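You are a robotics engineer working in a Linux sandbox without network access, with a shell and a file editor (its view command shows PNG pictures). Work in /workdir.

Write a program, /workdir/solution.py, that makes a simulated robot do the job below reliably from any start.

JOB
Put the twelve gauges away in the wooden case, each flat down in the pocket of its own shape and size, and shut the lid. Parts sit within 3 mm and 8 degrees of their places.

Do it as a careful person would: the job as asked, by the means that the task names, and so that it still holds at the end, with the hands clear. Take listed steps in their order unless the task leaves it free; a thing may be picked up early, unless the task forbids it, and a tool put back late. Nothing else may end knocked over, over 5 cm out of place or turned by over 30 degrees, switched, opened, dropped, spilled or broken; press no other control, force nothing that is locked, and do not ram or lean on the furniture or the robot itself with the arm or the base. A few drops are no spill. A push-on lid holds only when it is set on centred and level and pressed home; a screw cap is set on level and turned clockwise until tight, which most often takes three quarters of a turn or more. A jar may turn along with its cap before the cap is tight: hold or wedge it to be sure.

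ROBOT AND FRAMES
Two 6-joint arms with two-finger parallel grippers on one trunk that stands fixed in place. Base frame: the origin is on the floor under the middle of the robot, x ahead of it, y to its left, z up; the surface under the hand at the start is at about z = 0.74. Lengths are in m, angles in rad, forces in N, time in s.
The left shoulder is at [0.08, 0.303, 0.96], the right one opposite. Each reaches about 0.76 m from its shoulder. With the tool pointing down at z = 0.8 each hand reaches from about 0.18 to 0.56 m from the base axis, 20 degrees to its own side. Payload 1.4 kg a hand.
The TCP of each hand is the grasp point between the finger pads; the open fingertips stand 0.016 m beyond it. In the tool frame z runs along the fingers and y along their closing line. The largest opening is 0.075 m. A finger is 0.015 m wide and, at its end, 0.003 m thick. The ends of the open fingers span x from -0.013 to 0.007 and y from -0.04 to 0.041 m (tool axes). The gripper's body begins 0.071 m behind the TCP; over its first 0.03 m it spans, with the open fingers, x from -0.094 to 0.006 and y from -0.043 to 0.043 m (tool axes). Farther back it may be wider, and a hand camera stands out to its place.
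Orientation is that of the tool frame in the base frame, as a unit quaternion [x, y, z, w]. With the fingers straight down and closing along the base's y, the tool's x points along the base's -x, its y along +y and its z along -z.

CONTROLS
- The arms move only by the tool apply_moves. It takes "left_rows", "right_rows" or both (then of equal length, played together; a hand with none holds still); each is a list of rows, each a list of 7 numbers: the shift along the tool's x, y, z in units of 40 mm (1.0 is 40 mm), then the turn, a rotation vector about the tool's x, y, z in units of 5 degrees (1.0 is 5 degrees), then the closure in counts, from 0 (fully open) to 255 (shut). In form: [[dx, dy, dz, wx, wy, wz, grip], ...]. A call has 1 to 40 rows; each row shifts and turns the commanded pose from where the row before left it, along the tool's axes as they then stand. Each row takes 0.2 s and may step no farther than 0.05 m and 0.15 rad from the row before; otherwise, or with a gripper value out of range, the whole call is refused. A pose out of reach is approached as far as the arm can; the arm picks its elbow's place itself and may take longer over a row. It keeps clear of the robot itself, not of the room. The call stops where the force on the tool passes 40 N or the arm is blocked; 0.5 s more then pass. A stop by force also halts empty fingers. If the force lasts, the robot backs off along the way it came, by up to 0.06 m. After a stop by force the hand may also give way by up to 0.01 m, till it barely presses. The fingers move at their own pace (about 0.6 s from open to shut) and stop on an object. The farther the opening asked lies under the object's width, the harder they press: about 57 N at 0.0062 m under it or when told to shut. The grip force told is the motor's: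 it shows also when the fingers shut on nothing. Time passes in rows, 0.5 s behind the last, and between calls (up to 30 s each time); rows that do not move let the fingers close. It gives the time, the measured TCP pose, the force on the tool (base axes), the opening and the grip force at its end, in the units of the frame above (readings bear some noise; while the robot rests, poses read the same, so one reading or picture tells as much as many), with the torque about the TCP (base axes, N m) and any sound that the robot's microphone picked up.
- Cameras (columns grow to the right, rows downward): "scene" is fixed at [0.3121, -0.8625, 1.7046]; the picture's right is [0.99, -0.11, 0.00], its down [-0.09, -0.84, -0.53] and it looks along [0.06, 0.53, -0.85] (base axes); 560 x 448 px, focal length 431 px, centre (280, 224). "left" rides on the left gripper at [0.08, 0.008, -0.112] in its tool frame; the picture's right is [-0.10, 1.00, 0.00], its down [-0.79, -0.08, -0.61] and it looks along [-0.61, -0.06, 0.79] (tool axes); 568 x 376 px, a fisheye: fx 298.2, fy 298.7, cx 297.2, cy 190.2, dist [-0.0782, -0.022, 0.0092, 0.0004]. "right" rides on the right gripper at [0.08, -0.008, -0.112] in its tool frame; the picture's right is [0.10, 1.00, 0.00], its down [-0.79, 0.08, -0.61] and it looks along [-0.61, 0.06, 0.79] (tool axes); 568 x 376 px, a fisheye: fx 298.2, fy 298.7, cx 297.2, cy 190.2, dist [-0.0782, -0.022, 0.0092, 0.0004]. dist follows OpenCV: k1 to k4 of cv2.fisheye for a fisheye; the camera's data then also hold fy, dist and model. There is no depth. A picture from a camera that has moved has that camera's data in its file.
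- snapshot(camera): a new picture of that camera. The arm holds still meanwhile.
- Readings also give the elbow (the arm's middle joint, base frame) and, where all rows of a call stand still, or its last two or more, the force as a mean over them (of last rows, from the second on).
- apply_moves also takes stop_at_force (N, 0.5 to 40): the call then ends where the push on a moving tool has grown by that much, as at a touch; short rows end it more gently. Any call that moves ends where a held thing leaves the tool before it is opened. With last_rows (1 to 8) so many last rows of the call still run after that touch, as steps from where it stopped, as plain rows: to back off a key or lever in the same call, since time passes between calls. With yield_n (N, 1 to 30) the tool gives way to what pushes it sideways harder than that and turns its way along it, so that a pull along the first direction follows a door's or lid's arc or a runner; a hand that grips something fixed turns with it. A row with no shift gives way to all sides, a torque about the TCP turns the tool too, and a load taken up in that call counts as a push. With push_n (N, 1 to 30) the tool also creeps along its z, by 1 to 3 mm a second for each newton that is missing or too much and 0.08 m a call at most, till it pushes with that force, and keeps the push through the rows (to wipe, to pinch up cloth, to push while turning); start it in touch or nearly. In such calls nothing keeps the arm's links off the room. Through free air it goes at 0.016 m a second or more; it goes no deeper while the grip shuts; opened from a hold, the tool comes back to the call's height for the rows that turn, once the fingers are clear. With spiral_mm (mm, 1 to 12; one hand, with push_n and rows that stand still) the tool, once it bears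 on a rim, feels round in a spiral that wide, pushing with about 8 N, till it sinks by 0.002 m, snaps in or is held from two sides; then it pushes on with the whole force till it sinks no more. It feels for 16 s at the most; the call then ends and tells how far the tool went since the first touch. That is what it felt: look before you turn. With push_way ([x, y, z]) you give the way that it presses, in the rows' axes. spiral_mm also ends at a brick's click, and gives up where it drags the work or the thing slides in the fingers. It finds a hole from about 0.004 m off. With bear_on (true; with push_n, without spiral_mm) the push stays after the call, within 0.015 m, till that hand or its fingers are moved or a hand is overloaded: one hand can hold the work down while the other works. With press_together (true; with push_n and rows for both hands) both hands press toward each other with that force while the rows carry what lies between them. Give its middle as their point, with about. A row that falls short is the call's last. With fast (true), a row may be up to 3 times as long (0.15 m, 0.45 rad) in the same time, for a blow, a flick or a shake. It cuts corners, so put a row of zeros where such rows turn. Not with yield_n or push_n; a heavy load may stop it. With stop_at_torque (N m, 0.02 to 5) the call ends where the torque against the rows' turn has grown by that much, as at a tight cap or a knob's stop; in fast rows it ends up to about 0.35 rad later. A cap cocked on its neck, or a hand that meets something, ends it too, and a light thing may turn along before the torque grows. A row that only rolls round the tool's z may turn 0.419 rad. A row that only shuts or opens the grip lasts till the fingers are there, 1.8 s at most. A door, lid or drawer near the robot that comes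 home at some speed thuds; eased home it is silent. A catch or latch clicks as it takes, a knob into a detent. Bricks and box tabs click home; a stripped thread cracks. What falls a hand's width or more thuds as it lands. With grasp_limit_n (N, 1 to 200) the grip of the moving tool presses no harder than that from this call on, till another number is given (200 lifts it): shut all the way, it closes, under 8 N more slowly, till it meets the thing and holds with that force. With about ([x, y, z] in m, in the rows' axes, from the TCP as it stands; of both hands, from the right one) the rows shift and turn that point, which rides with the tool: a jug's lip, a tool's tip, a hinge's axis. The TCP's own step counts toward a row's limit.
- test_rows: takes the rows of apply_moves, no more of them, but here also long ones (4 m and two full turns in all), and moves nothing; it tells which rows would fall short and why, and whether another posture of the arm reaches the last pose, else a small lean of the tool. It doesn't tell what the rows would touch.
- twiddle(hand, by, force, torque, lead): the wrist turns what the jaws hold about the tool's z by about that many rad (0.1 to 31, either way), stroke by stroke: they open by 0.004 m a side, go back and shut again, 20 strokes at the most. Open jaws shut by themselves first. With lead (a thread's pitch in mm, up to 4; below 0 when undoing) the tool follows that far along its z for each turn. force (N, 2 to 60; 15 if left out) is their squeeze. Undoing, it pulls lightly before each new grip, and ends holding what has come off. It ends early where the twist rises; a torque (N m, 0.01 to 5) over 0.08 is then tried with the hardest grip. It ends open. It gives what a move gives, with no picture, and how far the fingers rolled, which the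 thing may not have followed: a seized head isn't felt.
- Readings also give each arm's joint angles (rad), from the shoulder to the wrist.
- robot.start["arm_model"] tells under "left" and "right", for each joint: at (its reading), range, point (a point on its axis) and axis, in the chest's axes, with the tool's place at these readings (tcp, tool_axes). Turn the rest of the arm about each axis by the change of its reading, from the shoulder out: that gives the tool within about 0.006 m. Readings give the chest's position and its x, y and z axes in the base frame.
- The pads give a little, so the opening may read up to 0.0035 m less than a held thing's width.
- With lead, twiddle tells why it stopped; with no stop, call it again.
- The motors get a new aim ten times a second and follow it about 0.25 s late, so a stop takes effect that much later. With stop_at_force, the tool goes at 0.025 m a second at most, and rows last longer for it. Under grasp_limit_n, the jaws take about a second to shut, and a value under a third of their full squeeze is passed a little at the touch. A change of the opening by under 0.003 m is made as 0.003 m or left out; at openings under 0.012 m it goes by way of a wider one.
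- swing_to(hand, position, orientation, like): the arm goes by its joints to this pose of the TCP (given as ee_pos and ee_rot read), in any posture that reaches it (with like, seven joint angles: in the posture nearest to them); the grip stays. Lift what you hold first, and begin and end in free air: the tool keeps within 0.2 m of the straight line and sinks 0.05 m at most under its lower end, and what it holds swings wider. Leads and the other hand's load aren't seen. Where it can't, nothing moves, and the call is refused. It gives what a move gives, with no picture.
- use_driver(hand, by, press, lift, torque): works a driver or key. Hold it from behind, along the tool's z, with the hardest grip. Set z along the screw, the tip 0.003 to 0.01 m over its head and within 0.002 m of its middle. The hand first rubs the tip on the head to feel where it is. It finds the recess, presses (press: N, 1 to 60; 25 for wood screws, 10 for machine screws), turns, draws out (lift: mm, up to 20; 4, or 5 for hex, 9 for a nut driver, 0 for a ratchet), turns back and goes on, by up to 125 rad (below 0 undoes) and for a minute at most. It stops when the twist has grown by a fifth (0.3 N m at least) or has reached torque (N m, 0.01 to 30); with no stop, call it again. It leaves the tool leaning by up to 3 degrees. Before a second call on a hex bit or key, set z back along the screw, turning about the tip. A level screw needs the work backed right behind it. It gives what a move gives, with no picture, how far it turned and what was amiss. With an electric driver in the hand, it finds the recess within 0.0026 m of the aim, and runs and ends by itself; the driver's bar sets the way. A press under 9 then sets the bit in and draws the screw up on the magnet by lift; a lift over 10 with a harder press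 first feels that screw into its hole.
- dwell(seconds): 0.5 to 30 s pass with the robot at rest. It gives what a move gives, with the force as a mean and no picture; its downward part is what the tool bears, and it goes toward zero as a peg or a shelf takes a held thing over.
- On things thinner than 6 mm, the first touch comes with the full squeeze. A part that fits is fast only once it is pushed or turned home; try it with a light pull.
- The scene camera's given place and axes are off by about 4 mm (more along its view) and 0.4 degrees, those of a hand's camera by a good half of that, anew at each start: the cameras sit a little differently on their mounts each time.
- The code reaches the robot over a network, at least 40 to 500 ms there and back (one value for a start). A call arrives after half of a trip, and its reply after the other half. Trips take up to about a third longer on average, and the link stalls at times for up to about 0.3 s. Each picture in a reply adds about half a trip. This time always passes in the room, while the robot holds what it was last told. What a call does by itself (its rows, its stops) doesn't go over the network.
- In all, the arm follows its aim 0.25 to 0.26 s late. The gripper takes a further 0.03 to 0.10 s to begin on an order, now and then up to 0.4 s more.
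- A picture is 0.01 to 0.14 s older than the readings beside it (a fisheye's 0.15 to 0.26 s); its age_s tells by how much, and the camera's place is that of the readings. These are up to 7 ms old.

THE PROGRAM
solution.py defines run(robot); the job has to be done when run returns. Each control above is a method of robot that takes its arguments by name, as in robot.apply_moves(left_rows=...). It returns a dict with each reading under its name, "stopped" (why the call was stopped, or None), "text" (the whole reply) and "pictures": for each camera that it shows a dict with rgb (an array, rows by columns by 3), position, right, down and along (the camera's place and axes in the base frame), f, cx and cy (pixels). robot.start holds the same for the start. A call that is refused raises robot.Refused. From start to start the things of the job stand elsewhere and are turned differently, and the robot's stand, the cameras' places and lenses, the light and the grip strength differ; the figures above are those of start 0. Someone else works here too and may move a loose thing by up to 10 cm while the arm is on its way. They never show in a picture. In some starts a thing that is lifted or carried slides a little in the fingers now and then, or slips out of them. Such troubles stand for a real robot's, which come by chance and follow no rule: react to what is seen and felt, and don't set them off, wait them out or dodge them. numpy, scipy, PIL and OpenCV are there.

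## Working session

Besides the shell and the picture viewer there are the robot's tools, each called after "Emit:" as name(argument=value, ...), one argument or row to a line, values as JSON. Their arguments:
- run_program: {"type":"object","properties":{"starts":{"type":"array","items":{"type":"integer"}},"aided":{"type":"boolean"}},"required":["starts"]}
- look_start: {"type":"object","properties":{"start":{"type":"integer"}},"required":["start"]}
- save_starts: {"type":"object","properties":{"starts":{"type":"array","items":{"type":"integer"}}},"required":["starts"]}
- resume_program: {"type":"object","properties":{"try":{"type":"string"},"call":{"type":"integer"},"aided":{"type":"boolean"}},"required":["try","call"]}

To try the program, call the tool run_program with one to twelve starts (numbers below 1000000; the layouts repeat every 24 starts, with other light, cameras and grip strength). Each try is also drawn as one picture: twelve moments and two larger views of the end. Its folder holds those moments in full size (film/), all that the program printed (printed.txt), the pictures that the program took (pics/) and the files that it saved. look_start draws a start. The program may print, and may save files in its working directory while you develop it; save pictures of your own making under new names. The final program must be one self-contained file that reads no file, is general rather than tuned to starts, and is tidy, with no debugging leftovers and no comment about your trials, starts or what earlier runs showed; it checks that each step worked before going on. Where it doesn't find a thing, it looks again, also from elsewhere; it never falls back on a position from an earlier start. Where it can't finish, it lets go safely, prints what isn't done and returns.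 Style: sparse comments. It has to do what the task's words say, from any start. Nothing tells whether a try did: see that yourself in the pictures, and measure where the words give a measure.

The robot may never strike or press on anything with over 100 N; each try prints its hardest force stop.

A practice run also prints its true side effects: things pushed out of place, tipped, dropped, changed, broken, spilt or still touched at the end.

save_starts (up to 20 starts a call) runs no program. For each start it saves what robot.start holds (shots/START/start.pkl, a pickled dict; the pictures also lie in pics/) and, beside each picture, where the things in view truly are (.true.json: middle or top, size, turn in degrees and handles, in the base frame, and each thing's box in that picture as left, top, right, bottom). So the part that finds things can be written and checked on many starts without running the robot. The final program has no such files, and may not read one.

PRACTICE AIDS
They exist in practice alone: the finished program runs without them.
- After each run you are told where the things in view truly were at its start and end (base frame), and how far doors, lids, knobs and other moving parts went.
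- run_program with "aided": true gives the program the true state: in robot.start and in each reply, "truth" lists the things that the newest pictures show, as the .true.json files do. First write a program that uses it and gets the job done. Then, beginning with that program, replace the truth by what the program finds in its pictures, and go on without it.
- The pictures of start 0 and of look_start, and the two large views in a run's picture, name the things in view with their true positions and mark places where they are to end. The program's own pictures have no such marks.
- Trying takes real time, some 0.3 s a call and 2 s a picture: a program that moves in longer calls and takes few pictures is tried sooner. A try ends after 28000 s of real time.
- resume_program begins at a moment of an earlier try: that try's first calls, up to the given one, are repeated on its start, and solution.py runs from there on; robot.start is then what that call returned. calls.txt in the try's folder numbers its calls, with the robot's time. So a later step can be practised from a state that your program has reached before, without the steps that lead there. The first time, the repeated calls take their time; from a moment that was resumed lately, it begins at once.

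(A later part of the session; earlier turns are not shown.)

```bash
cd /workdir && cat src/f_arm.py src/g_handling.py
```

```text
# ---------------------------------------------------------------- moving an arm

ROW_UNITS = np.repeat([0.04, np.radians(5)], 3)
ROW_GRAIN = np.repeat([0.0001, 0.001], 3)
FRICTION = np.array([0.006, 0.0075, 0.011, 0.0055, 0.0096, 0.007])
LOAD_FRICTION = np.array([0, 0.0015, 0, 0, 0, 0])
DROOP = np.array([0, 0.0004, 0.0006, 0, 0, 0])
STIFFNESS = np.array([80, 80, 80, 10, 10, 10])
RUN_UP = np.array([0.01, 0.015, 0.015, 0.02, 0.022, 0.02])
WRIST_LEAD = np.array([0, 0, 0, 1.0, 1.0, 1.0])
MARGIN = 0.025


def joint_line(a, b, step=0.025):
    return np.linspace(a, b, int(np.max(np.abs(b - a) * [1, 1, 1, 0.6, 0.5, 0.3]) / step) + 2)


def between(marks, values, at):
    return np.stack([np.interp(at, marks, column) for column in values.T], -1)


def effort(side, a, b):
    reach = norm(forward(side, a)[..., :3, 3] - forward(side, b)[..., :3, 3])
    return reach + 0.12 * norm(a - b)


def find_path(space, limits, start, goal):
    """Shortest chain of free joint-space lines; the margin narrows only toward its two ends."""
    side, ends = space.side, np.array([start, goal])
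    poses = forward(side, ends)
    room = np.minimum(space.headroom(ends), MARGIN)
    room = room - 0.3 * np.abs(room) - 0.0005

    def free(a, b):
        q = joint_line(a, b)
        away = norm(forward(side, q)[:, None, :3, 3] - poses[:, :3, 3])
        return np.all(space.headroom(q) >= np.minimum(MARGIN, (room + 0.15 * np.maximum(away - 0.02, 0)).min(1)))

    if free(start, goal):
        return ends[1:]
    for count in (60, 400):
        exits = [move for d in (0.025, 0.05, 0.09, 0.15) for move in (up(d) @ poses, poses @ up(-d))]
        mixed = start + RANDOM.uniform(-0.3, 1.3, (count, 1)).clip(0, 1) * (goal - start)
        mixed += RANDOM.normal(0, 1, (count, 6)) * RANDOM.uniform(0.05, 0.5, (count, 1))
        mixed[:, 1] -= RANDOM.uniform(0, 0.8, count) ** 2
        nodes = np.clip(np.vstack([inverse(side, np.vstack(exits)), mixed]), *limits)
        nodes = np.vstack([ends, nodes[space.headroom(nodes) > max(room.min(), 0.004)]])
        costs = effort(side, nodes[:, None], nodes[None]) + 0.03
        costs += np.maximum(MARGIN - space.headroom(nodes), 0) * 6
        checked = set()
        for _ in range(count + 100):
            before = dijkstra(costs, indices=0, return_predecessors=True)[1]
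            if before[1] < 0:
                break
            chain = [1]
            while chain[0]:
                chain.insert(0, before[chain[0]])
            for a, b in sorted(zip(chain, chain[1:]), key=min):
                if (a, b) not in checked and not free(nodes[a], nodes[b]):
                    costs[a, b] = costs[b, a] = 0
                    break
                checked.add((a, b))
            else:
                return nodes[chain[1:]]
    raise Trouble("no free way for the arm")


class Arm:
    """Takes true joint angles and allows for reading errors, friction and the slow wrist."""

    def __init__(self, robot, name, belief):
        self.robot, self.name, self.side, self.belief = robot, name, SIDES[name], belief
        self.camera = name + " camera"
        self.note(robot.start)
        self.wanted, self.command = self.reading, forward(self.side, self.reading)
        self.asked_opening = self.opening

    def note(self, reply):
        T = shift(*reply[self.name + "_ee_pos"])
        T[:3, :3] = Rotation.from_quat(reply[self.name + "_ee_rot"]).as_matrix()
        self.belief.read(self.name, inverse(self.side, T))
        self.opening = reply[self.name + "_opening"]

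    @property
    def reading(self):
        return self.belief.reading[self.name]

    @property
    def q(self):
        return self.belief.joints(self.name)

    @property
    def pose(self):
        return self.belief.pose(self.name)

    @property
    def aimed(self):
        """Where the last move should have ended, by what is known now."""
        return forward(self.side, self.q + self.wanted - self.reading)

    @property
    def limits(self):
        error = self.belief.error(self.name, np.array([0, 0.9, 1.0, 0.8, 0, 0]))
        return JOINT_LOW + np.maximum(error, -0.04), JOINT_HIGH + np.minimum(error, 0.04)

    def reaches(self, q, slack=0.0):
        low, high = self.limits
        return np.all((q > low - slack) & (q < high + slack), -1)

    def solve(self, poses):
        q = inverse(self.side, np.asarray(poses))
        if not np.all(self.reaches(q, np.array([0, 0, 0.13, 0.055, 0.08, 0.055]))):
            raise Trouble("out of reach")
        return q

    def send(self, commands, **options):
        """Play commanded joint angles as rows, which the robot takes in steps of 0.1 mm."""
        commands = np.vstack([inverse(self.side, self.command), np.clip(commands, *JOINT_STOPS)])
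        poses = forward(self.side, commands)
        steps = to_vector(inv(poses[:-1]) @ poses[1:])
        counts = np.maximum(norm(steps[:, :3]) / 0.048, norm(steps[:, 3:]) / 0.144).astype(int) + 1
        rows, grip = [], round(np.clip(255 * (1 - self.asked_opening / WIDE), 0, 255))
        for pose in forward(self.side, between(np.r_[0, np.cumsum(counts)], commands, np.arange(counts.sum()) + 1)):
            step = np.round(to_vector(inv(self.command) @ pose) / ROW_GRAIN) * ROW_GRAIN
            self.command = self.command @ from_vector(step)
            rows.append([*(step / ROW_UNITS).tolist(), grip])
        for first in range(0, len(rows), 40):
            reply = self.robot.apply_moves(**{self.name + "_rows": rows[first:first + 40]}, **options)
            self.note(reply)
            if reply["stopped"] or "out of reach" in reply["text"]:
                self.hold_here()
                raise Trouble(reply["stopped"] or "out of reach")

    def hold_here(self):
        """Let the arm rest where it is, which also makes its commanded pose known."""
        self.wanted = q = self.reading
        self.command, s = forward(self.side, q), -self.side
        like = [s * q[0], q[1], 0.0, q[2], q[3], s * q[4] + np.pi / 2, s * q[5]]
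        with contextlib.suppress(self.robot.Refused):
            self.note(self.robot.swing_to(
                hand=self.name, position=self.command[:3, 3].tolist(), like=[float(angle) for angle in like],
                orientation=Rotation.from_matrix(self.command[:3, :3]).as_quat().tolist()))

    def commands(self, path, pace, rest=1):
        """Commands that take the arm along a path of joint angles, starting and ending gently."""
        dense = np.vstack([joint_line(a, b, 0.05) for a, b in zip(path, path[1:])])
        poses = forward(self.side, dense)
        steps = to_vector(inv(poses[:-1]) @ poses[1:])
        lengths = np.max([norm(steps[:, :3]) / 0.042, norm(steps[:, 3:]) / 0.125,
                          np.abs(np.diff(dense, axis=0)).max(1) / 0.16], 0)
        marks = np.r_[0, np.cumsum(np.maximum(lengths / max(pace, 0.25), norm(steps[:, :3]) / 0.042 / pace) + 1e-9)]
        count = int(marks[-1] + min(marks[-1], 2.5)) + 1
        speeds = np.minimum(np.minimum(np.arange(count) + 1, 0.8 * (count - np.arange(count))), 3)
        rows = between(marks, dense, np.r_[0, np.cumsum(speeds)] * marks[-1] / speeds.sum())
        moves = np.diff(rows, axis=0)
        headings = [self.belief.heading[self.name]]
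        for move in moves:
            headings.append(np.where(np.abs(move) > 0.0005 / count, np.sign(move), headings[-1]))
        headings = np.array(headings[1:])
        wanted = rows[1:] - self.belief.error(self.name, rows[1:] - self.q + self.reading, headings)
        torques = gravity_torque(wanted)
        commands = wanted + headings * (FRICTION + LOAD_FRICTION * np.abs(torques)) - DROOP * torques
        commands += self.belief.exerted(self.name, wanted) / STIFFNESS
        self.belief.heading[self.name], self.wanted = headings[-1], wanted[-1]
        return np.vstack([commands + WRIST_LEAD * moves] + [commands[-1]] * rest)

    def follow(self, path, pace=1.0):
        self.send(self.commands([self.q, *path], pace))

    def slide(self, goal, pace=0.3):
        start = self.pose
        turn = to_vector(inv(start) @ goal) * [0, 0, 0, 1, 1, 1]
        self.follow(self.solve([shift(*(u * (goal - start)[:3, 3])) @ start @ from_vector(u * turn)
                                for u in np.arange(1, 7) / 6]), pace)

    def approach(self, goal, away, beyond=0.0, pace=0.03):
        """Come to a pose with a run-up on every joint, so that friction acts alike each time."""
        offsets = np.r_[1, 0.003 / norm(away), 0, -beyond / 2 / norm(away), -beyond / norm(away)]
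        q = self.solve(shift(*np.outer(away, offsets)) @ goal)
        way = np.where(q[2] - q[1] < -1e-4, -1, 1)
        q[0] -= way * np.maximum(RUN_UP - way * (q[1] - q[0]), 0)
        lifted = self.solve(shift(*unit(away) * max(unit(away) @ (away + (goal - self.pose)[:3, 3]) - 0.006, 0)) @ self.pose)
        self.send(np.vstack([self.commands([self.q, lifted, q[0]], 0.25), self.commands(q, pace)]))

    def travel(self, space, goal, pace=1.0):
        self.follow(find_path(space, self.limits, self.q, goal), pace)

    def exert(self, force=(0, 0, 0)):
        self.belief.force[self.name] = np.array(force, float)

    def jaws(self, opening, **options):
        self.asked_opening = min(opening, WIDE)
        self.send([inverse(self.side, self.command)] * 2, **options)
# ---------------------------------------------------------------- handling gauges

PARKED = np.array([0.35, -0.35, 1.95, 1.25, 0.0, 0.0])
UP = np.array([0.0, 0.0, 1.0])
GRASP_TOLERANCE = np.array([0.003, 0.003, 0.002, 0.03, 0.04, 0.04])


@functools.cache
def grasps(gauge):
    """Tool poses in the gauge's frame and the widths they close on; those of a column are alike by symmetry."""
    count, sphere = {1: 2, 2: 4}.get(gauge.turns, gauge.turns), gauge.shape == "ball"
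    yaw, tilt, bank = np.radians(grid(np.arange(count) * 360 / count + 30 * (count == 6), np.arange(-36, 65, 4),
                                      [-25, 0, 25] if sphere else [0]))
    tools = shift(gauge.balance, 0, gauge.radius if sphere else 0.02) @ aim(yaw, tilt, bank)
    widths = np.ptp(gauge.outline @ [-np.sin(yaw), np.cos(yaw)], axis=0).round(4)
    shape = (-1, 1) if sphere else (gauge.turns, -1)
    return tools.reshape(*shape, 4, 4), widths.reshape(shape)


def pose_costs(arm, tools, before, solids, opening):
    """How awkward each tool pose is to take, coming from a pose before it; infinite where it cannot be done."""
    q, earlier = inverse(arm.side, tools), inverse(arm.side, before)
    possible = arm.reaches(q) & arm.reaches(earlier, 0.03)
    costs, opening = np.full(possible.shape, np.inf), np.broadcast_to(np.minimum(opening, WIDE), possible.shape)
    for width in np.unique(opening[possible]):
        some, space = possible & (opening == width), Space(arm.side, solids, width)
        gap = np.minimum(space.clearance(q[some]), space.clearance(earlier[some]) + 0.004)
        costs[some] = np.where(gap > 0, 4 * np.exp(-gap.clip(0) / 0.003), np.inf)
    low, high = arm.limits
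    strain = np.exp(-np.minimum(q - low, high - q).clip(0) / 0.08).sum(-1)
    return costs + strain + 0.3 * q[..., 4] ** 2 + 0.1 * q[..., 5] ** 2


def grasp_costs(arm, gauge, pose, solids, spare=0.018, thinning=1):
    tools, widths = (array[::thinning if gauge.round else 1] for array in grasps(gauge))
    tools = pose @ tools
    costs = pose_costs(arm, tools, up(0.02) @ tools, solids, widths + spare)
    return costs + (lean_of(tools) / (0.8 if gauge.shape == "ball" else 0.5)) ** 2


def pocket_costs(arm, gauge, case, solids, thinning=1):
    return grasp_costs(arm, gauge, case @ gauge.seat, [Solid(up(-0.006) @ case, CASE_BOX)] + solids[1:], 0.009, thinning)


def clamped(gauge, in_hand, grasp):
    """Where shut jaws leave a gauge: in their middle, square to the pads."""
    middle = up(gauge.radius if gauge.shape == "ball" else gauge.height - 0.005)
    centred = in_hand @ middle
    centred[1, 3] = 0
    centred[:3, :3] = cv2.Rodrigues(np.cross((in_hand @ grasp)[:3, 1], [0, 1, 0]))[0] @ in_hand[:3, :3]
    return centred @ inv(middle)


class Hands:
    def __init__(self, scene):
        self.scene, self.belief, self.arms = scene, scene.belief, list(scene.arms.values())
        self.arm, self.kind = self.arms[0], None

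    def other(self, arm):
        return self.arms[arm is self.arms[0]]

    def space(self, arm, but=()):
        other, held = self.other(arm), self.scene.held
        load = load_balls(held, self.belief.value["gauge"]) if held and arm is self.arm else None
        return Space(arm.side, self.scene.solids(but), max(arm.opening, arm.asked_opening), load,
                     arm_balls(other.side, other.q, other.opening))

    def park(self, *arms):
        for arm in arms or (self.arm, self.other(self.arm)):
            goal = PARKED * [arm.side, 1, 1, 1, 1, 1]
            if np.abs(arm.q - goal).max() > 0.1:
                arm.travel(self.space(arm), goal)

    def go(self, arm, pose, pace=1.0):
        self.park(self.other(arm))
        self.arm = arm
        arm.travel(self.space(arm), arm.solve(pose), pace)

    def viewpoints(self, arm, spots):
        """Poses to look from, how well each shows the spots, and how much it shows of the case."""
        swing, out, height, tilt, turn = grid(np.arange(-1.2, 1.1, 0.3), [0.22, 0.32, 0.42, 0.52, 0.62], [0.9, 1.04],
                                              [-0.2, 0.15, 0.5, 0.85], [-1.5, 0, 1.5])
        q = inverse(arm.side, flat(*shoulder(arm.side)[:2], 0, arm.side * swing) @ shift(out, 0, height)
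                    @ aim(0, tilt) @ rot(2, turn))
        q = q[arm.reaches(q, -0.03)]
        q = q[self.space(arm).headroom(q) > MARGIN + 0.003]
        picture, case, lid = self.scene.open_view[arm.name], self.scene.case_hulls(), self.scene.lid_hulls()
        pockets = carry(self.scene.case, np.array([gauge.seat[:3, 3] for gauge in GAUGES]))[:, :2]
        for pose in forward(arm.side, RANDOM.permutation(q)[:90]):
            picture.pose = pose @ self.belief.value[arm.camera]
            inside = (inv(self.belief.pose("lid")) @ picture.pose)[2, 3] < 0.03
            yield (arm, pose, view_quality(picture, picture.without(case), spots),
                   view_quality(picture, picture.without(lid), pockets).mean() * (1 if inside else 0.3))

    def look_from(self, arm, pose):
        arm.asked_opening = WIDE
        self.go(arm, pose)
        picture = self.scene.look(arm.name)
        self.scene.survey(picture)
        return picture

    def search(self):
        """Look at the parts of the table not yet seen well, the most telling view first."""
        scene = self.scene

        def settled():
            return scene.certain.issuperset(scene.unseated)

        if settled() and all(scene.calibrated(view) for view in scene.open_view.values()):
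            return
        self.park()
        scene.survey(scene.look("scene"))
        cells = np.zeros(scene.covered.shape, bool)
        cells[::3, ::3] = True
        cells &= (inset(scene.table, FLOOR) > 0.02) & (norm(np.abs(FLOOR) - shoulder(1)[:2]) < 0.74)
        views = [view for arm in self.arms for view in self.viewpoints(arm, FLOOR[cells])]
        for arm in self.arms:
            for view in sorted((view for view in views if view[0] is arm), key=lambda view: -view[3])[:3]:
                if not scene.calibrated(scene.open_view[arm.name]):
                    self.look_from(*view[:2])
        for _ in range(12):
            gains = [np.maximum(quality.clip(0, 0.7) - scene.covered[cells], 0).sum() * min(1, 0.6 + of_case)
                     * (1 if arm is self.arm else 0.6) for arm, _, quality, of_case in views]
            if settled() or max(gains, default=0) < 8:
                return
            self.look_from(*views.pop(np.argmax(gains))[:2])

    def way_out(self, arm, tool, distance, but=()):
        """The shift by which the tool best leaves a pose, or comes to it."""
        back = -tool[:3, 2]
        ways = distance * unit(np.array([UP, back + UP, back, back - 0.35 * UP, [1, 0, 0.6]]))
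        q = inverse(arm.side, shift(*ways.T) @ tool)
        gaps = np.minimum(self.space(arm, but).clearance(q), 0.012)
        sideways = np.abs(ways @ tool[:3, 1])
        return ways[np.argmax(gaps + arm.reaches(q, 0.03) - 0.5 * sideways - 0.0005 * np.arange(len(ways)))]

    def close_in(self, arm, target, away, observe, tolerance=GRASP_TOLERANCE):
        """Bring the open hand to a target that each new picture pins down better."""
        goal = target()
        for attempt in range(3):
            arm.approach(goal, unit(away) * (0.014 if attempt else 0.03), pace=0.07)
            observe(self.scene.look(arm.name))
            miss = to_vector(inv(arm.pose) @ target())
            log('  miss', miss * 1e3)
            if np.all(np.abs(miss) < tolerance):
                return
            goal = arm.aimed @ from_vector(miss * min(1, 0.008 / norm(miss[:3])))
        if np.any(np.abs(miss) > 2 * tolerance):
            raise Trouble("the hand does not get to its place")

    def pick(self, arm, gauge, kind):
        scene, belief, planned = self.scene, self.belief, self.scene.lying[gauge]
        row = np.argmin(grasp_costs(arm, gauge, planned, scene.solids([gauge]))[:, kind])
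        grasp, width = (array[row, kind] for array in grasps(gauge))
        arm.asked_opening = WIDE
        away = self.way_out(arm, planned @ grasp, 0.03 + gauge.height / 2, [gauge])
        picture = self.look_from(arm, shift(*away) @ planned @ grasp)
        found = scene.lying.get(gauge)
        if found is None or norm((found - planned)[:3, 3]) > 0.015:
            scene.distrust(planned[:3, 3], 0.15)
            raise Trouble(f"the {gauge.name} is not where it was")
        turn = wrap(yaw_of(found) - yaw_of(planned), 2 * np.pi / gauge.turns) * (not gauge.round)
        if abs(turn) > 0.2:
            raise Trouble(f"the {gauge.name} is turned another way")
        belief.put("gauge", shift(*(found - planned)[:3, 3]) @ planned @ rot(2, turn),
                   on_table(0.004, 0.08 * (not gauge.round), 0.002 * (found[2, 3] > TABLE + 0.004)))
        if not scene.track_gauge(picture, gauge):
            scene.forget(gauge, found[:3, 3])
            scene.distrust(found[:3, 3], 0.15)
            raise Trouble(f"the {gauge.name} is not to be seen")
        arm.asked_opening = min(WIDE, width + 0.02)
        self.close_in(arm, lambda: belief.pose("gauge") @ grasp, away, lambda view: scene.track_gauge(view, gauge))
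        arm.jaws(0, grasp_limit_n=200)
        if not -0.005 < arm.opening - width < 0.002:
            raise Trouble(f"the grip on the {gauge.name} is not its width")
        belief.put("gauge", clamped(gauge, inv(arm.pose) @ belief.pose("gauge"), grasp),
                   [0.001, 0.001, 0.0012] + [0.015 * (gauge.shape != "ball")] * 2 + [0.012 * (not gauge.round)], arm.name)
        scene.held, self.kind = gauge, kind
        scene.forget(gauge, found[:3, 3])
        arm.exert(gauge.weight * UP)
        arm.follow(arm.solve([up(0.008) @ arm.pose, shift(*away) @ arm.pose]), 0.3)
        self.look_at_load()

    def look_at_load(self):
        if self.arm.opening < 0.015:
            raise Trouble(f"the {self.scene.held.name} has slipped out")
        return self.scene.look(self.arm.name)

    def carry_to(self, pose, costs, height):
        """Take the held gauge over a place; gives that place, turned to suit the hand."""
        gauge, in_hand = self.scene.held, self.belief.value["gauge"]
        planned = grasps(gauge)[0][np.argmin(costs[:, self.kind]), self.kind]
        if gauge.shape == "ball":
            in_hand = shift(*(in_hand @ up(gauge.radius))[:3, 3] - PINCH) @ inv(planned)
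            self.belief.put("gauge", in_hand, [0.001] * 3 + [0] * 3, self.arm.name)
        turn = yaw_of(planned @ in_hand)
        pose = pose @ rot(2, turn - wrap(turn, 2 * np.pi / gauge.turns))
        self.go(self.arm, self.holding(pose, height), 0.7)
        return pose

    def holding(self, pose, height=0.0):
        """The tool pose that has the held gauge at some height over a place."""
        return up(height) @ pose @ inv(self.belief.value["gauge"])

    def lower(self, goal, beyond=0.0):
        self.arm.approach(goal, 0.012 * UP, beyond)
        self.look_at_load()

    def let_go(self):
        arm, gauge = self.arm, self.scene.held
        arm.exert()
        arm.slide(arm.pose, 0.1)
        arm.jaws(arm.opening + 0.009)
        self.scene.held = None
        arm.slide(shift(*self.way_out(arm, arm.pose, 0.028 + gauge.height / 2)) @ arm.pose, 0.25)

    def set_down(self, spot):
        scene, arm, gauge = self.scene, self.arm, self.scene.held
        spot = self.carry_to(spot, grasp_costs(arm, gauge, spot, scene.solids(), 0.009), 0.022)
        scene.survey(self.look_at_load())
        if min(solid.distance((spot @ up(0.01))[:3, 3]) for solid in scene.solids()) < gauge.radius + 0.004:
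            raise Trouble("the place on the table is taken")
        self.lower(self.holding(spot), 0.003)
        height = self.belief.pose("gauge")[2, 3] - TABLE
        log('  set down', to_vector(inv(spot) @ self.belief.pose("gauge")) * 1e3)
        if height > 0.001:
            self.lower(up(-height) @ arm.aimed, 0.003)
        reached = self.belief.pose("gauge")
        self.let_go()
        scene.remember(gauge, flat(*reached[:2, 3], TABLE, yaw_of(reached)))

    def insert(self):
        """Lower the held gauge into its pocket; where it lands on the edge, lift it and correct the aim."""
        scene, arm, gauge = self.scene, self.arm, self.scene.held
        costs = pocket_costs(arm, gauge, scene.case, scene.solids())
        seat = inv(scene.case) @ self.carry_to(scene.case @ gauge.seat, costs, gauge.depth + 0.02)
        self.look_at_load()
        self.lower(self.holding(scene.case @ seat, gauge.depth + 0.006))
        log('  rehearsal', to_vector(inv(scene.case @ seat @ up(gauge.depth + 0.006)) @ self.belief.pose("gauge")) * 1e3)
        goal = arm.aimed @ inv(arm.pose) @ self.holding(scene.case @ seat, gauge.depth)
        for attempt in range(8):
            self.lower(goal, gauge.depth + 0.001)
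            place = scene.case @ seat
            miss = to_vector(inv(place) @ self.belief.pose("gauge"))
            log('  down', attempt, miss * 1e3, true_offset(gauge, seat))
            if miss[2] < gauge.depth - 0.0045 and norm(miss[:2]) < 0.004:
                self.let_go()
                scene.seated.add(gauge)
                return
            miss[:2] += 0.0008 * (attempt > 1) * np.array([np.cos(2.4 * attempt), np.sin(2.4 * attempt)])
            miss[2] = max(miss[2] - gauge.depth - 0.001, 0)
            goal = place @ from_vector(-0.75 * miss) @ inv(place) @ up(gauge.depth + 0.001) @ arm.aimed
        raise Trouble(f"the {gauge.name} does not go into its pocket")

    def back_off(self):
        """Open the hand and take it clear of whatever it is near."""
        arm = self.arm
        arm.exert()
        arm.hold_here()
        if arm.opening > arm.asked_opening + 0.004:
            arm.jaws(arm.opening + 0.014)
        if self.space(arm).headroom(arm.q[None])[0] < 0.011:
            arm.slide(shift(*self.way_out(arm, arm.pose, 0.035)) @ arm.pose)
```

```bash
cd /workdir && cat src/h_case.py src/i_job.py dev/hook.py dev/r1.py build.py
```

```text
# ---------------------------------------------------------------- the lid

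LID_LOW = np.radians(8)


def lid_holds():
    """Tool poses on the lid, a row for each place and closing line: pinching the tab or the frame, or pressing."""
    angles = np.radians(np.arange(-180, 180, 6))
    rails = [(x, -0.197) for x in (-0.15, -0.09, 0.09, 0.15)] + [(x, -0.15) for x in (-0.153, 0.153)]
    holds = [(flat(0, -0.2235, 0.014, s * np.pi / 2), 0.05) for s in (1, -1)]
    holds += [(shift(x, y, 0.02) @ rot(0, s * np.pi / 2), 0.04) for x, y in rails for s in (1, -1)]
    holds += [(flat(x, -0.195, 0.058, yaw), 0.0) for x in (-0.14, 0, 0.14) for yaw in np.arange(8) * np.pi / 4]
    frames, widths = (np.array(column) for column in zip(*holds))
    slanted = np.where(np.abs(angles) < 0.9, 1 + angles ** 2, np.inf)
    return frames[:, None] @ aim(0, angles), widths, np.where(widths[:, None] > 0, 0, slanted)


class Lid:
    def __init__(self, hands):
        self.hands, self.scene, self.belief = hands, hands.scene, hands.belief

    def plan(self, arm, angles, noise):
        """The hold that takes the lid farthest through the angles: its merit, its width and its poses on the lid."""
        holds, widths, extra = lid_holds()
        layers, moves = [], np.arange(-2, 3)
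        for angle in angles:
            tools = self.scene.case @ lid_frame(angle) @ holds
            costs = extra + pose_costs(arm, tools, tools @ up(-0.03), self.scene.solids(lid_angle=angle),
                                       WIDE * np.c_[widths > 0])
            costs[widths == 0] += 0 if angles[-1] < angles[0] else np.inf
            if layers:
                costs += np.min([np.roll(layers[-1], move, 1) + 0.3 * move ** 2 for move in moves], 0)
            layers.append(costs)
        counts = np.arange(len(angles))[:, None, None]
        merits = 20 * np.abs(angles[counts] - angles[0]) - np.array(layers) / (counts + 1)
        merits += noise * RANDOM.random((len(widths), 1))
        merits[0] = -np.inf
        last, hold, spin = np.unravel_index(merits.argmax(), merits.shape)
        spins = [spin]
        for layer in layers[:last][::-1]:
            before = (spins[0] + moves) % layer.shape[1]
            spins.insert(0, before[np.argmin(layer[hold, before] + 0.3 * moves ** 2)])
        return merits.max(), arm, widths[hold], holds[hold, spins]

    def measure(self):
        self.belief.loosen("case", on_table(0.004, 0.02))
        seen = False
        for camera in ("scene", self.hands.arm.name):
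            picture = self.scene.look(camera)
            seen |= self.scene.track_lid(picture, 0.02 if seen else 0.4)
        return seen or self.scene.track_lid(picture, 2.0)

    def stroke(self, target, noise):
        scene, start = self.scene, self.scene.lid_angle
        angles = np.linspace(start, target, int(abs(target - start) / 0.09) + 2)
        merit, arm, width, holds = max((self.plan(arm, angles, noise) for arm in self.hands.arms), key=lambda p: p[0])
        if merit == -np.inf:
            raise Trouble("the lid is out of reach")
        end = angles[len(holds) - 1]
        log('== lid', arm.name, np.degrees(start), np.degrees(end), width, carry(holds[0], PINCH[None])[0] * 1e3, merit)

        def first():
            return self.belief.pose("lid") @ holds[0]

        arm.asked_opening = WIDE * (width > 0)
        self.hands.go(arm, first() @ up(-0.04))
        scene.track_lid(scene.look(arm.name), 0.15)
        if abs(scene.lid_angle - start) > 0.08:
            return
        self.hands.close_in(arm, first, -first()[:3, 2], scene.track_lid, 2 * GRASP_TOLERANCE)
        if width:
            arm.jaws(0, grasp_limit_n=20)
            if abs(arm.opening - width) > 0.006:
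                raise Trouble("the grip has missed the lid")
        else:
            holds = up(-0.01) @ holds
        arm.follow(arm.solve(scene.case @ lid_frame(np.linspace(scene.lid_angle, end, len(holds))) @ holds)[1:], 0.25)
        for _ in range(2):
            reached, wanted = ((inv(scene.case @ lid_frame(end)) @ arm.pose)[1:3, 3], holds[-1, 1:3, 3])
            short = np.angle(complex(*reached) / complex(*wanted))
            log('  short', np.degrees(short), arm.opening)
            further = np.clip(short, -0.12, 0.12) - 0.04 * (end == 0)
            if abs(further) > 0.02:
                turn = scene.case @ lid_frame(further) @ inv(scene.case @ lid_frame(0))
                arm.follow([inverse(arm.side, turn @ arm.aimed)], 0.08)
        arm.hold_here()
        arm.jaws(WIDE * (width > 0))
        self.belief.value["lid"] = lid_frame(end)
        arm.slide(arm.pose @ up(-0.04), 0.2)
        if not self.measure():
            raise Trouble("the lid is not to be seen")

    def swing(self, target, tolerance):
        for attempt in range(5):
            if abs(self.scene.lid_angle - target) < tolerance:
                return
            self.stroke(target, attempt)
        raise Trouble("the lid does not get to its place")


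# ---------------------------------------------------------------- sliding the case

GYRATION = 0.13
SLIDING_FORCE = 9.0


def displacement(a, b):
    return np.hypot(norm((a - b)[..., :2, 3]), GYRATION * wrap(yaw_of(a) - yaw_of(b)))


def halfway(a, b, share):
    return flat(*(a + share * (b - a))[:3, 3], yaw_of(a) + share * wrap(yaw_of(b) - yaw_of(a)))


def dragged(case, centre, contacts, directions, count, step=0.01):
    """Poses through which the case slides while one of its points is moved along a straight line."""
    poses = [np.broadcast_to(case, (len(contacts), 4, 4))]
    for _ in range(count):
        point = poses[-1] @ shift(*contacts.T)
        lever = np.einsum("nij,nj->ni", point[:, :3, :3], contacts - centre)
        turn = step * np.cross(lever, directions)[:, 2] / (GYRATION ** 2 + norm(lever[:, :2]) ** 2)
        poses.append(shift(*step * directions.T) @ point @ rot(2, turn) @ shift(*-contacts.T))
    return np.stack(poses, 1)


class Slider:
    """Slides the case with shut fingertips, set into an empty pocket or against a wall."""

    def __init__(self, hands):
        self.hands, self.scene, self.belief = hands, hands.scene, hands.belief

    def contacts(self):
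        """Where the pinch point may touch the case, the way it pushes, and the free run before it touches."""
        ways = raised(polygon(1, 24), 0)
        for gauge in self.scene.unseated:
            if self.scene.lid_angle > 1.2 and not gauge.bore:
                for way in ways:
                    run = np.sum(inset(gauge.outline, np.c_[:40] * 0.001 * way) > 0.004) * 0.001
                    yield np.array([*gauge.pocket, -0.002]) + run * way, way, run
        for edge in loop(rectangle(0.342, 0.222), -0.008, 0.06):
            for way in ways[np.cross(unit(edge[3:6]), ways)[:, 2] > 0.85]:
                yield edge[:3], way, 0.012

    def fits(self, poses):
        """Whether the case may stand at these poses."""
        fine = inset(self.scene.table, carry(poses, corners(*CASE_BOX))).min(-1) > -0.03
        for gauge, pose in self.scene.lying.items():
            rim = carry(pose, loop(gauge.outline, 0.01, 0.03)[:, :3])
            fine &= Solid(np.eye(4), CASE_BOX).distance(carry(inv(poses), rim)).min(-1) > 0.008
        return fine

    def posture(self, contact, way, run, poses):
        """The best arm and first tool pose for a push."""
        case = self.scene.case
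        start = shift(*carry(case, contact[None])[0] - run * way)
        yaw, tilt = grid(np.arange(-8, 9) * np.pi / 12, np.arange(-2, 7) * 0.12)
        tools, best = start @ aim(yaw, tilt), (np.inf,)
        slant = -tools[:, :3, 2] @ way + 0.6 * np.maximum(-tools[:, :3, 0] @ way, 0)
        for arm in self.hands.arms:
            costs = (tilt / 0.5) ** 2 + (np.maximum(-slant, 0) / 0.25) ** 2 * (contact[2] > -0.005)
            for index in (0, len(poses) // 2, len(poses) - 1):
                solids = self.scene.solids(case=poses[index])
                solids[0] = Solid(up(-0.03) @ poses[index], CASE_BOX)
                moved = shift(*(0.01 * index) * way) @ tools
                costs = costs + pose_costs(arm, moved, up(0.03) @ moved, solids, 0.0) / 3
            best = min(best, (costs.min(), arm, tools[costs.argmin()]), key=lambda option: option[0])
        return best

    def plan(self, goal):
        scene = self.scene
        contacts, ways, runs = (np.array(column) for column in zip(*self.contacts()))
        ways = ways @ scene.case[:3, :3].T
        poses = dragged(scene.case, [0, 0.02 * (1 - np.cos(scene.lid_angle)), 0], contacts, ways, 12)
        gains = displacement(scene.case, goal) - displacement(poses, goal) - 0.0015 * np.arange(13)
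        gains[:, 1:] *= np.cumprod(self.fits(poses[:, 1:]), 1)
        options = []
        for index in np.argsort(-gains.max(1))[:150]:
            gain, path = gains[index].max(), poses[index, :gains[index].argmax() + 1]
            if gain < max([0.002] + [option[0] for option in options]):
                break
            cost, *posture = self.posture(contacts[index], ways[index], runs[index], path)
            if cost < 10:
                options.append((gain * (1 - 0.05 * cost), *posture, ways[index], runs[index], path))
        if not options:
            raise Trouble("the case cannot be slid any nearer to its goal")
        return max(options, key=lambda option: option[0])[1:]

    def stroke(self, goal):
        scene, hands = self.scene, self.hands
        arm, tool, way, run, path = self.plan(goal)
        tool, path = inv(scene.case) @ tool, inv(scene.case) @ path
        log('== slide', arm.name, carry(tool, PINCH[None])[0] * 1e3, way * 10, len(path) - 1, 'expect', to_vector(path[-1])[[0, 1, 5]] * 1e3, 'goal', to_vector(inv(scene.case) @ goal)[[0, 1, 5]] * 1e3)
        arm.asked_opening = 0.0
        hands.go(arm, up(0.035) @ scene.case @ tool)
        scene.look(arm.name)
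        hands.close_in(arm, lambda: scene.case @ tool, UP, lambda picture: None, 1.5 * GRASP_TOLERANCE)
        arm.slide(shift(*run * way) @ arm.aimed, 0.1)
        start, touch = scene.case, arm.aimed
        arm.exert(SLIDING_FORCE * way)
        arm.slide(shift(*0.01 * (len(path) - 1) * way) @ touch, 0.12)
        gone = (arm.pose - touch)[:3, 3] @ way
        log('  gone', (arm.pose - touch)[:3, 3] * 1e3)
        arm.exert()
        arm.slide(shift(*-0.005 * way) @ arm.pose, 0.05)
        self.belief.value["case"] = start @ path[int(np.clip(round(gone / 0.01), 0, len(path) - 1))]
        self.belief.loosen("case", on_table(0.015, 0.12))
        arm.slide(up(0.035) @ arm.pose, 0.2)
        if not any([scene.track_case(scene.snap(camera)) for camera in ("scene", arm.name)]):
            raise Trouble("the case is not to be seen")
        log('  moved', to_vector(inv(start) @ scene.case)[[0, 1, 5]] * 1e3)
# ---------------------------------------------------------------- the job

EASY, HARD = 5.0, 7.0
REGRASP = 4.0


class Job:
    def __init__(self, robot):
        self.scene = Scene(robot)
        self.hands = Hands(self.scene)
        self.lid, self.slider = Lid(self.hands), Slider(self.hands)
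        self.failures = dict.fromkeys(GAUGES, 0)
        self.order, self.prepared = GAUGES, False

    @property
    def home(self):
        return self.scene.belief.pose("room")

    def begin(self):
        scene = self.scene
        pictures = [scene.snap(camera, scene.robot.start["pictures"][camera]) for camera in ("scene", *SIDES)]
        for arm in self.hands.arms:
            arm.hold_here()
        if not scene.find_case(pictures):
            raise Trouble("the case is not to be seen")
        scene.track_lid(pictures[0], 0.3)
        for picture in pictures:
            scene.survey(picture)

    def pocket_cost(self, gauge, case, solids):
        return min(pocket_costs(arm, gauge, case, solids, 2).min() for arm in self.hands.arms)

    def fetch_cost(self, gauge, solids):
        return min(grasp_costs(arm, gauge, self.scene.lying[gauge], solids, thinning=2).min() for arm in self.hands.arms)

    def within_reach(self, case, limit, gauges):
        """Whether the pockets of these gauges can be filled; one that cannot goes to the front of the list."""
        solids = self.scene.solids(self.scene.unseated, case, LID_OPEN)
        for gauge in gauges:
            if self.pocket_cost(gauge, case, solids) > limit:
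                gauges.sort(key=lambda other: other is not gauge)
                return False
        return True

    def working_place(self):
        """The nearest pose of the case at which the hands reach all its empty pockets."""
        scene, gauges = self.scene, self.scene.unseated
        if self.within_reach(scene.case, HARD, gauges):
            return scene.case
        x, y, turn = grid(np.arange(-8, 3) * 0.025, np.arange(-8, 9) * 0.04, np.arange(-6, 7) * 0.25)
        poses = shift(x, y, 0) @ scene.case @ rot(2, turn)
        poses = poses[inset(scene.table, carry(poses, corners(*CASE_BOX))).min(-1) > 0]
        if REST in scene.lying:
            rim = carry(scene.lying[REST], loop(REST.outline, 0.01, 0.03)[:, :3])
            poses = poses[Solid(np.eye(4), CASE_BOX).distance(carry(inv(poses), rim)).min(-1) > 0.015]
        for pose in poses[np.argsort(displacement(poses, scene.case))]:
            if self.within_reach(pose, EASY, gauges) and self.within_reach(shift(0.02, 0, 0) @ pose, HARD, gauges):
                return pose
        return scene.case

    def sweep(self, place):
        return [solid for share in np.linspace(0, 1, 2 + int(displacement(self.scene.case, place) / 0.06))
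                for solid in case_solids(halfway(self.scene.case, place, share), LID_OPEN)[:2]]

    def in_the_way(self, gauge, place):
        """Whether a gauge has to be moved before the case stands open at its working place."""
        scene = self.scene
        middle = (scene.lying[gauge] @ up(0.012))[:3, 3]
        if displacement(scene.case, place) > 0.015:
            if min(solid.distance(middle) for solid in self.sweep(place)) < gauge.radius + 0.03:
                return True
        solids = scene.solids(scene.unseated, place, LID_OPEN)
        cost = self.fetch_cost(gauge, solids)
        return cost > EASY and cost > self.fetch_cost(gauge, solids[3:]) + 2

    def spots(self, gauge, place):
        """Free places on the table, those handy for both arms first."""
        scene = self.scene
        points = raised(FLOOR[::4, ::4][scene.covered[::4, ::4] > 0.25], TABLE + 0.012)
        room = np.min([solid.distance(points) for solid in scene.solids([gauge]) + self.sweep(place)]
                      + [inset(scene.table, points) + 0.015], 0) - gauge.radius
        reach = norm(np.abs(points[:, :2]) - shoulder(1)[:2])
        handy = norm(points[:, :2] - [0.33, 0]) - np.minimum(room, 0.07) + RANDOM.uniform(0, 0.35, len(points))
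        order = [index for index in np.argsort(handy) if room[index] > 0.035 and 0.15 < reach[index] < 0.6]
        return [flat(*points[index, :2], TABLE, RANDOM.uniform(0, 2 * np.pi)) for index in order[:120]]

    def route(self, gauge, start, place, solids, stopover=False):
        """Cheapest way into the pocket: its cost, the arm and kind of grasp, and where to set down first, if at all.

        `start` holds the cost of beginning with each arm and kind of grasp."""
        scene, arms = self.scene, self.hands.arms
        later = scene.solids([gauge], place, LID_OPEN)
        last = np.array([pocket_costs(arm, gauge, place, later, 2).min(0) for arm in arms])
        last += self.failures[gauge] * RANDOM.uniform(0, 2, last.shape)
        options = [((start + last + 99 * stopover), None)]
        spots, costs = [], []
        for spot in self.spots(gauge, place) if options[0][0].min() > start.min() + last.min() + REGRASP else ():
            spots.append(spot)
            costs.append([grasp_costs(arm, gauge, spot, solids + later[:3], thinning=2).min(0) for arm in arms])
            table = np.array(costs)
            onward = (table + last).min((1, 2), keepdims=True) + REGRASP
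            onward = np.minimum(onward, (table + (table + onward).min(0)).min((1, 2), keepdims=True) + REGRASP)
            options[1:] = zip(start + table + onward, spots)
            least = min(totals.min() for totals, _ in options)
            if least < start.min() + last.min() + REGRASP + 0.15 * len(spots):
                break
        totals, spot = min(options, key=lambda option: option[0].min())
        side, kind = np.unravel_index(totals.argmin(), totals.shape)
        return totals.min(), arms[side], kind, spot

    def transfer(self, gauges, place, stopover=False):
        """Take the first gauge that is easy to take, or else the easiest, one step toward its pocket."""
        scene, hands, options = self.scene, self.hands, []
        for gauge in sorted(gauges, key=lambda gauge: self.failures[gauge] // 2):
            solids = scene.solids([gauge])
            start = np.array([grasp_costs(arm, gauge, scene.lying[gauge], solids).min(0) for arm in hands.arms])
            crowding = start.min() - min(self.fetch_cost(gauge, scene.solids(scene.unseated)), 99)
            start += self.failures[gauge] * RANDOM.uniform(0, 2, start.shape)
            if crowding < 99 and self.failures[gauge] < 8:
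                cost, *how = self.route(gauge, start, place, solids, stopover)
                if cost < 99:
                    options.append((crowding, gauge, *how, cost))
                    if crowding < 1.5:
                        break
        if not options:
            return False
        _, gauge, arm, kind, spot, cost = min(options, key=lambda option: option[0])
        log('==', gauge.name, arm.name, 'tilt', kind % 26 * 4 - 36, 'cost %.1f' % cost, None if spot is None else spot[:2, 3] * 1e3, report(scene))
        self.failures[gauge] += 1
        hands.pick(arm, gauge, kind)
        if spot is None:
            hands.insert()
        else:
            hands.set_down(spot)
        self.failures[gauge] -= 1
        return True

    def prepare(self):
        """Bring every gauge and every pocket within reach, with the lid open."""
        scene, hands = self.scene, self.hands
        hands.search()
        offset = inv(self.home) @ self.working_place()
        log('== prepare', to_vector(offset)[[0, 1, 5]] * 1e3, report(scene))

        def awkward():
            return [gauge for gauge in scene.unseated if gauge in scene.lying and self.in_the_way(gauge, self.home @ offset)]

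        hidden = not set(scene.lying).issuperset(scene.unseated)
        if hidden or any(self.fetch_cost(gauge, scene.solids(scene.unseated)) > EASY for gauge in awkward()):
            self.lid.swing(LID_LOW, 0.45)
            hands.search()
        for _ in GAUGES:
            if not self.transfer(awkward(), self.home @ offset, stopover=True):
                break
        self.lid.swing(LID_OPEN, 0.1)
        for _ in range(12):
            gap = displacement(scene.case, self.home @ offset)
            if gap < 0.015 or self.within_reach(shift(0.005, 0, 0) @ scene.case, EASY, scene.unseated):
                break
            self.slider.stroke(self.home @ offset)
        self.order = sorted(scene.unseated, key=self.urgency, reverse=True)
        self.prepared = True

    def urgency(self, gauge):
        """How much harder a pocket gets to fill once the others are full."""
        case, empty = self.scene.case, self.scene.solids(self.scene.unseated)
        full = empty + [Solid(case @ other.seat, other.box, other.round) for other in GAUGES if other is not gauge]
        now, later = (np.array([min(pocket_costs(arm, gauge, case, solids, 2).min(), 12) for arm in self.hands.arms])
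                      for solids in (empty, full))
        return 3 * later.min() - 2.5 * now.min() + np.sum(later - now)

    def recover(self):
        """Get back to empty hands that are clear of everything."""
        scene, hands, gauge = self.scene, self.hands, self.scene.held
        if gauge and hands.arm.opening < 0.015:
            scene.held = None
            scene.distrust(hands.arm.pose[:3, 3], 1.0 if gauge.round else 0.3)
        if scene.held:
            hands.arm.slide(up(0.015) @ hands.arm.pose)
            start = np.full((2, grasps(gauge)[1].shape[1]), np.inf)
            start[hands.arms.index(hands.arm), hands.kind] = 0
            spot = self.route(gauge, start, scene.case, scene.solids(), stopover=True)[3]
            if spot is None:
                raise Trouble(f"there is no place to set the {gauge.name} down")
            hands.set_down(spot)
        else:
            hands.back_off()

    def attempt(self, step, tries):
        """Repeat a step until it goes through, tidying up after each mishap."""
        for _ in range(tries):
            try:
                step()
                return True
            except Trouble as trouble:
                log('TROUBLE', trouble)
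                for _ in range(4):
                    try:
                        self.recover()
                        break
                    except Trouble as trouble:
                        log('TROUBLE in recovery', trouble)
                if self.scene.held:
                    break
        return False

    def stow(self):
        scene = self.scene
        for _ in range(40):
            if not set(scene.lying).issuperset(scene.unseated):
                self.hands.search()
            if not self.transfer([gauge for gauge in self.order if gauge in scene.lying], scene.case):
                return

    def slide_home(self):
        for _ in range(14):
            if displacement(self.scene.case, self.home) < 0.025:
                return
            self.slider.stroke(self.home)

    def work(self):
        scene = self.scene
        self.begin()
        for _ in range(3):
            if scene.unseated:
                self.attempt(self.prepare, 8)
                self.attempt(self.stow, 15)
                scene.covered[:] *= 0.4
        self.attempt(lambda: self.lid.swing(0.0, 0.025), 4)
        self.attempt(self.slide_home, 3)
        self.attempt(self.hands.park, 3)
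import pickle as _pk, copy as _copy, time as _time, traceback as _tb, os as _os
cv2.setNumThreads(1)
np.set_printoptions(linewidth=220,suppress=True,precision=1)
_LOG=[None,0.0,0,None]
def log(*a):
    if _LOG[0] is None: _LOG[0]=open('log.txt','w')
    print('%6.1f'%_LOG[1],*a,file=_LOG[0],flush=True)
class Spy:
    def __init__(s,robot):
        s.r=robot;s.start=robot.start;s.Refused=robot.Refused;s.truth={};s.n=0;s.f=open('calls.pkl','wb');s.see(robot.start);_LOG[3]=s;_pk.dump(('start',{},robot.start),s.f)
    def see(s,r):
        for t in r.get('truth') or []: s.truth[t['name']]=t
        if 't' in r: _LOG[1]=r['t']
    def __getattr__(s,k):
        def f(**kw):
            s.n+=1
            try: r=getattr(s.r,k)(**kw)
            except s.Refused as e: log('REFUSED',k,str(e)[:200]);raise
            s.see(r);s.last=r;_pk.dump((k,kw,{a:b for a,b in r.items() if a!='pictures'}),s.f);s.f.flush()
            if r.get('stopped'): log('STOPPED call',s.n,r['stopped'])
            for l in r['text'].split('\n'):
                if k!='snapshot' and l and not l.startswith(('t:','left_','right_','chest','left joints','right joints')): log('TEXT',l[:200])
            return r
        return f
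_snap=Scene.snap
def _spysnap(self,camera,data=None):
    data=data or self.robot.snapshot(camera=camera)['pictures'][camera]
    _LOG[2]+=1;_os.makedirs('st',exist_ok=True)
    r=self.robot;self.robot=None
    for a in self.arms.values(): a.robot=None
    _pk.dump(dict(cam=camera,data=data,truth=dict(r.truth),call=r.n,belief=vars(self.belief),arms={n:{k:v for k,v in vars(a).items() if k!='belief'} for n,a in self.arms.items()},
        lying={g.name:p for g,p in self.lying.items()},seated=[g.name for g in self.seated],held=self.held and self.held.name,table=self.table,ff=dict(self.finger_fits)),open('st/%03d.pkl'%_LOG[2],'wb'))
    self.robot=r
    for a in self.arms.values(): a.robot=r
    log('   pic',_LOG[2],camera,'call',r.n)
    return _snap(self,camera,data)
Scene.snap=_spysnap
_acc=Scene.accept
def _spyacc(self,picture,name,fit,*a):
    log('     fit',name,'%d/%d'%(fit.matched,fit.visible),fit.deviation*1e3);return _acc(self,picture,name,fit,*a)
Scene.accept=_spyacc
def true_pose(g):
    t=_LOG[3].truth.get(g.name)
    return t and flat(*t['centre'][:2],t['centre'][2]-g.height/2,np.radians(t['yaw'])*(not g.round))
def true_case():
    c=_LOG[3].truth['gauge case'];return flat(*c['centre'][:2],RIM,np.radians(c['yaw']))
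ab=lambda g:''.join(w[0] for w in g.name.split())
def true_offset(g,seat):
    return true_pose(g) is not None and to_vector(inv(true_case()@seat)@true_pose(g))[:3]*1e3
def report(S):
    out=['cpu %.0f'%_time.process_time(),'extra %d'%(len(S.finds)-len(S.lying))]
    for g in S.unseated+[REST]:
        Q=true_pose(g)
        if g not in S.lying: out.append('-'+ab(g));continue
        if Q is None: continue
        Q=S.case@inv(true_case())@Q;d=norm((Q-S.lying[g])[:3,3])*1e3;y=0 if g.round else abs(np.degrees(wrap(yaw_of(Q)-yaw_of(S.lying[g]),2*np.pi/g.turns)))
        if d>12 or y>10: out.append('!%s %.0fmm %.0fdeg'%(ab(g),d,y))
    return ' '.join(out)
def run(robot):
    J=Job(Spy(robot))
    try: J.work()
    except Exception: log('CRASH',_tb.format_exc());print('CRASH')
    log('== end',len(J.scene.seated),np.degrees(J.scene.lid_angle),report(J.scene));print(len(J.scene.seated))
import glob,sys,symtable,builtins
def text(extra=()): return '\n\n'.join(open(f).read() for f in sorted(glob.glob('/workdir/src/*.py'))+list(extra))
def check(src):
    top=symtable.symtable(src,'s','exec');known={s.get_name() for s in top.get_symbols() if s.is_assigned() or s.is_imported() or s.is_namespace()}|set(dir(builtins));used=set()
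    def walk(t):
        for s in t.get_symbols():
            if s.is_global() and s.is_referenced():
                used.add(s.get_name())
                if s.get_name() not in known: print('UNDEFINED',s.get_name(),'in',t.get_name())
        for c in t.get_children(): walk(c)
    walk(top);return known-set(dir(builtins))-used
if __name__=='__main__':
    open('/workdir/lib.py','w').write(text())
    s=text(sys.argv[1:]);check(s);open('/workdir/solution.py','w').write(s)
```

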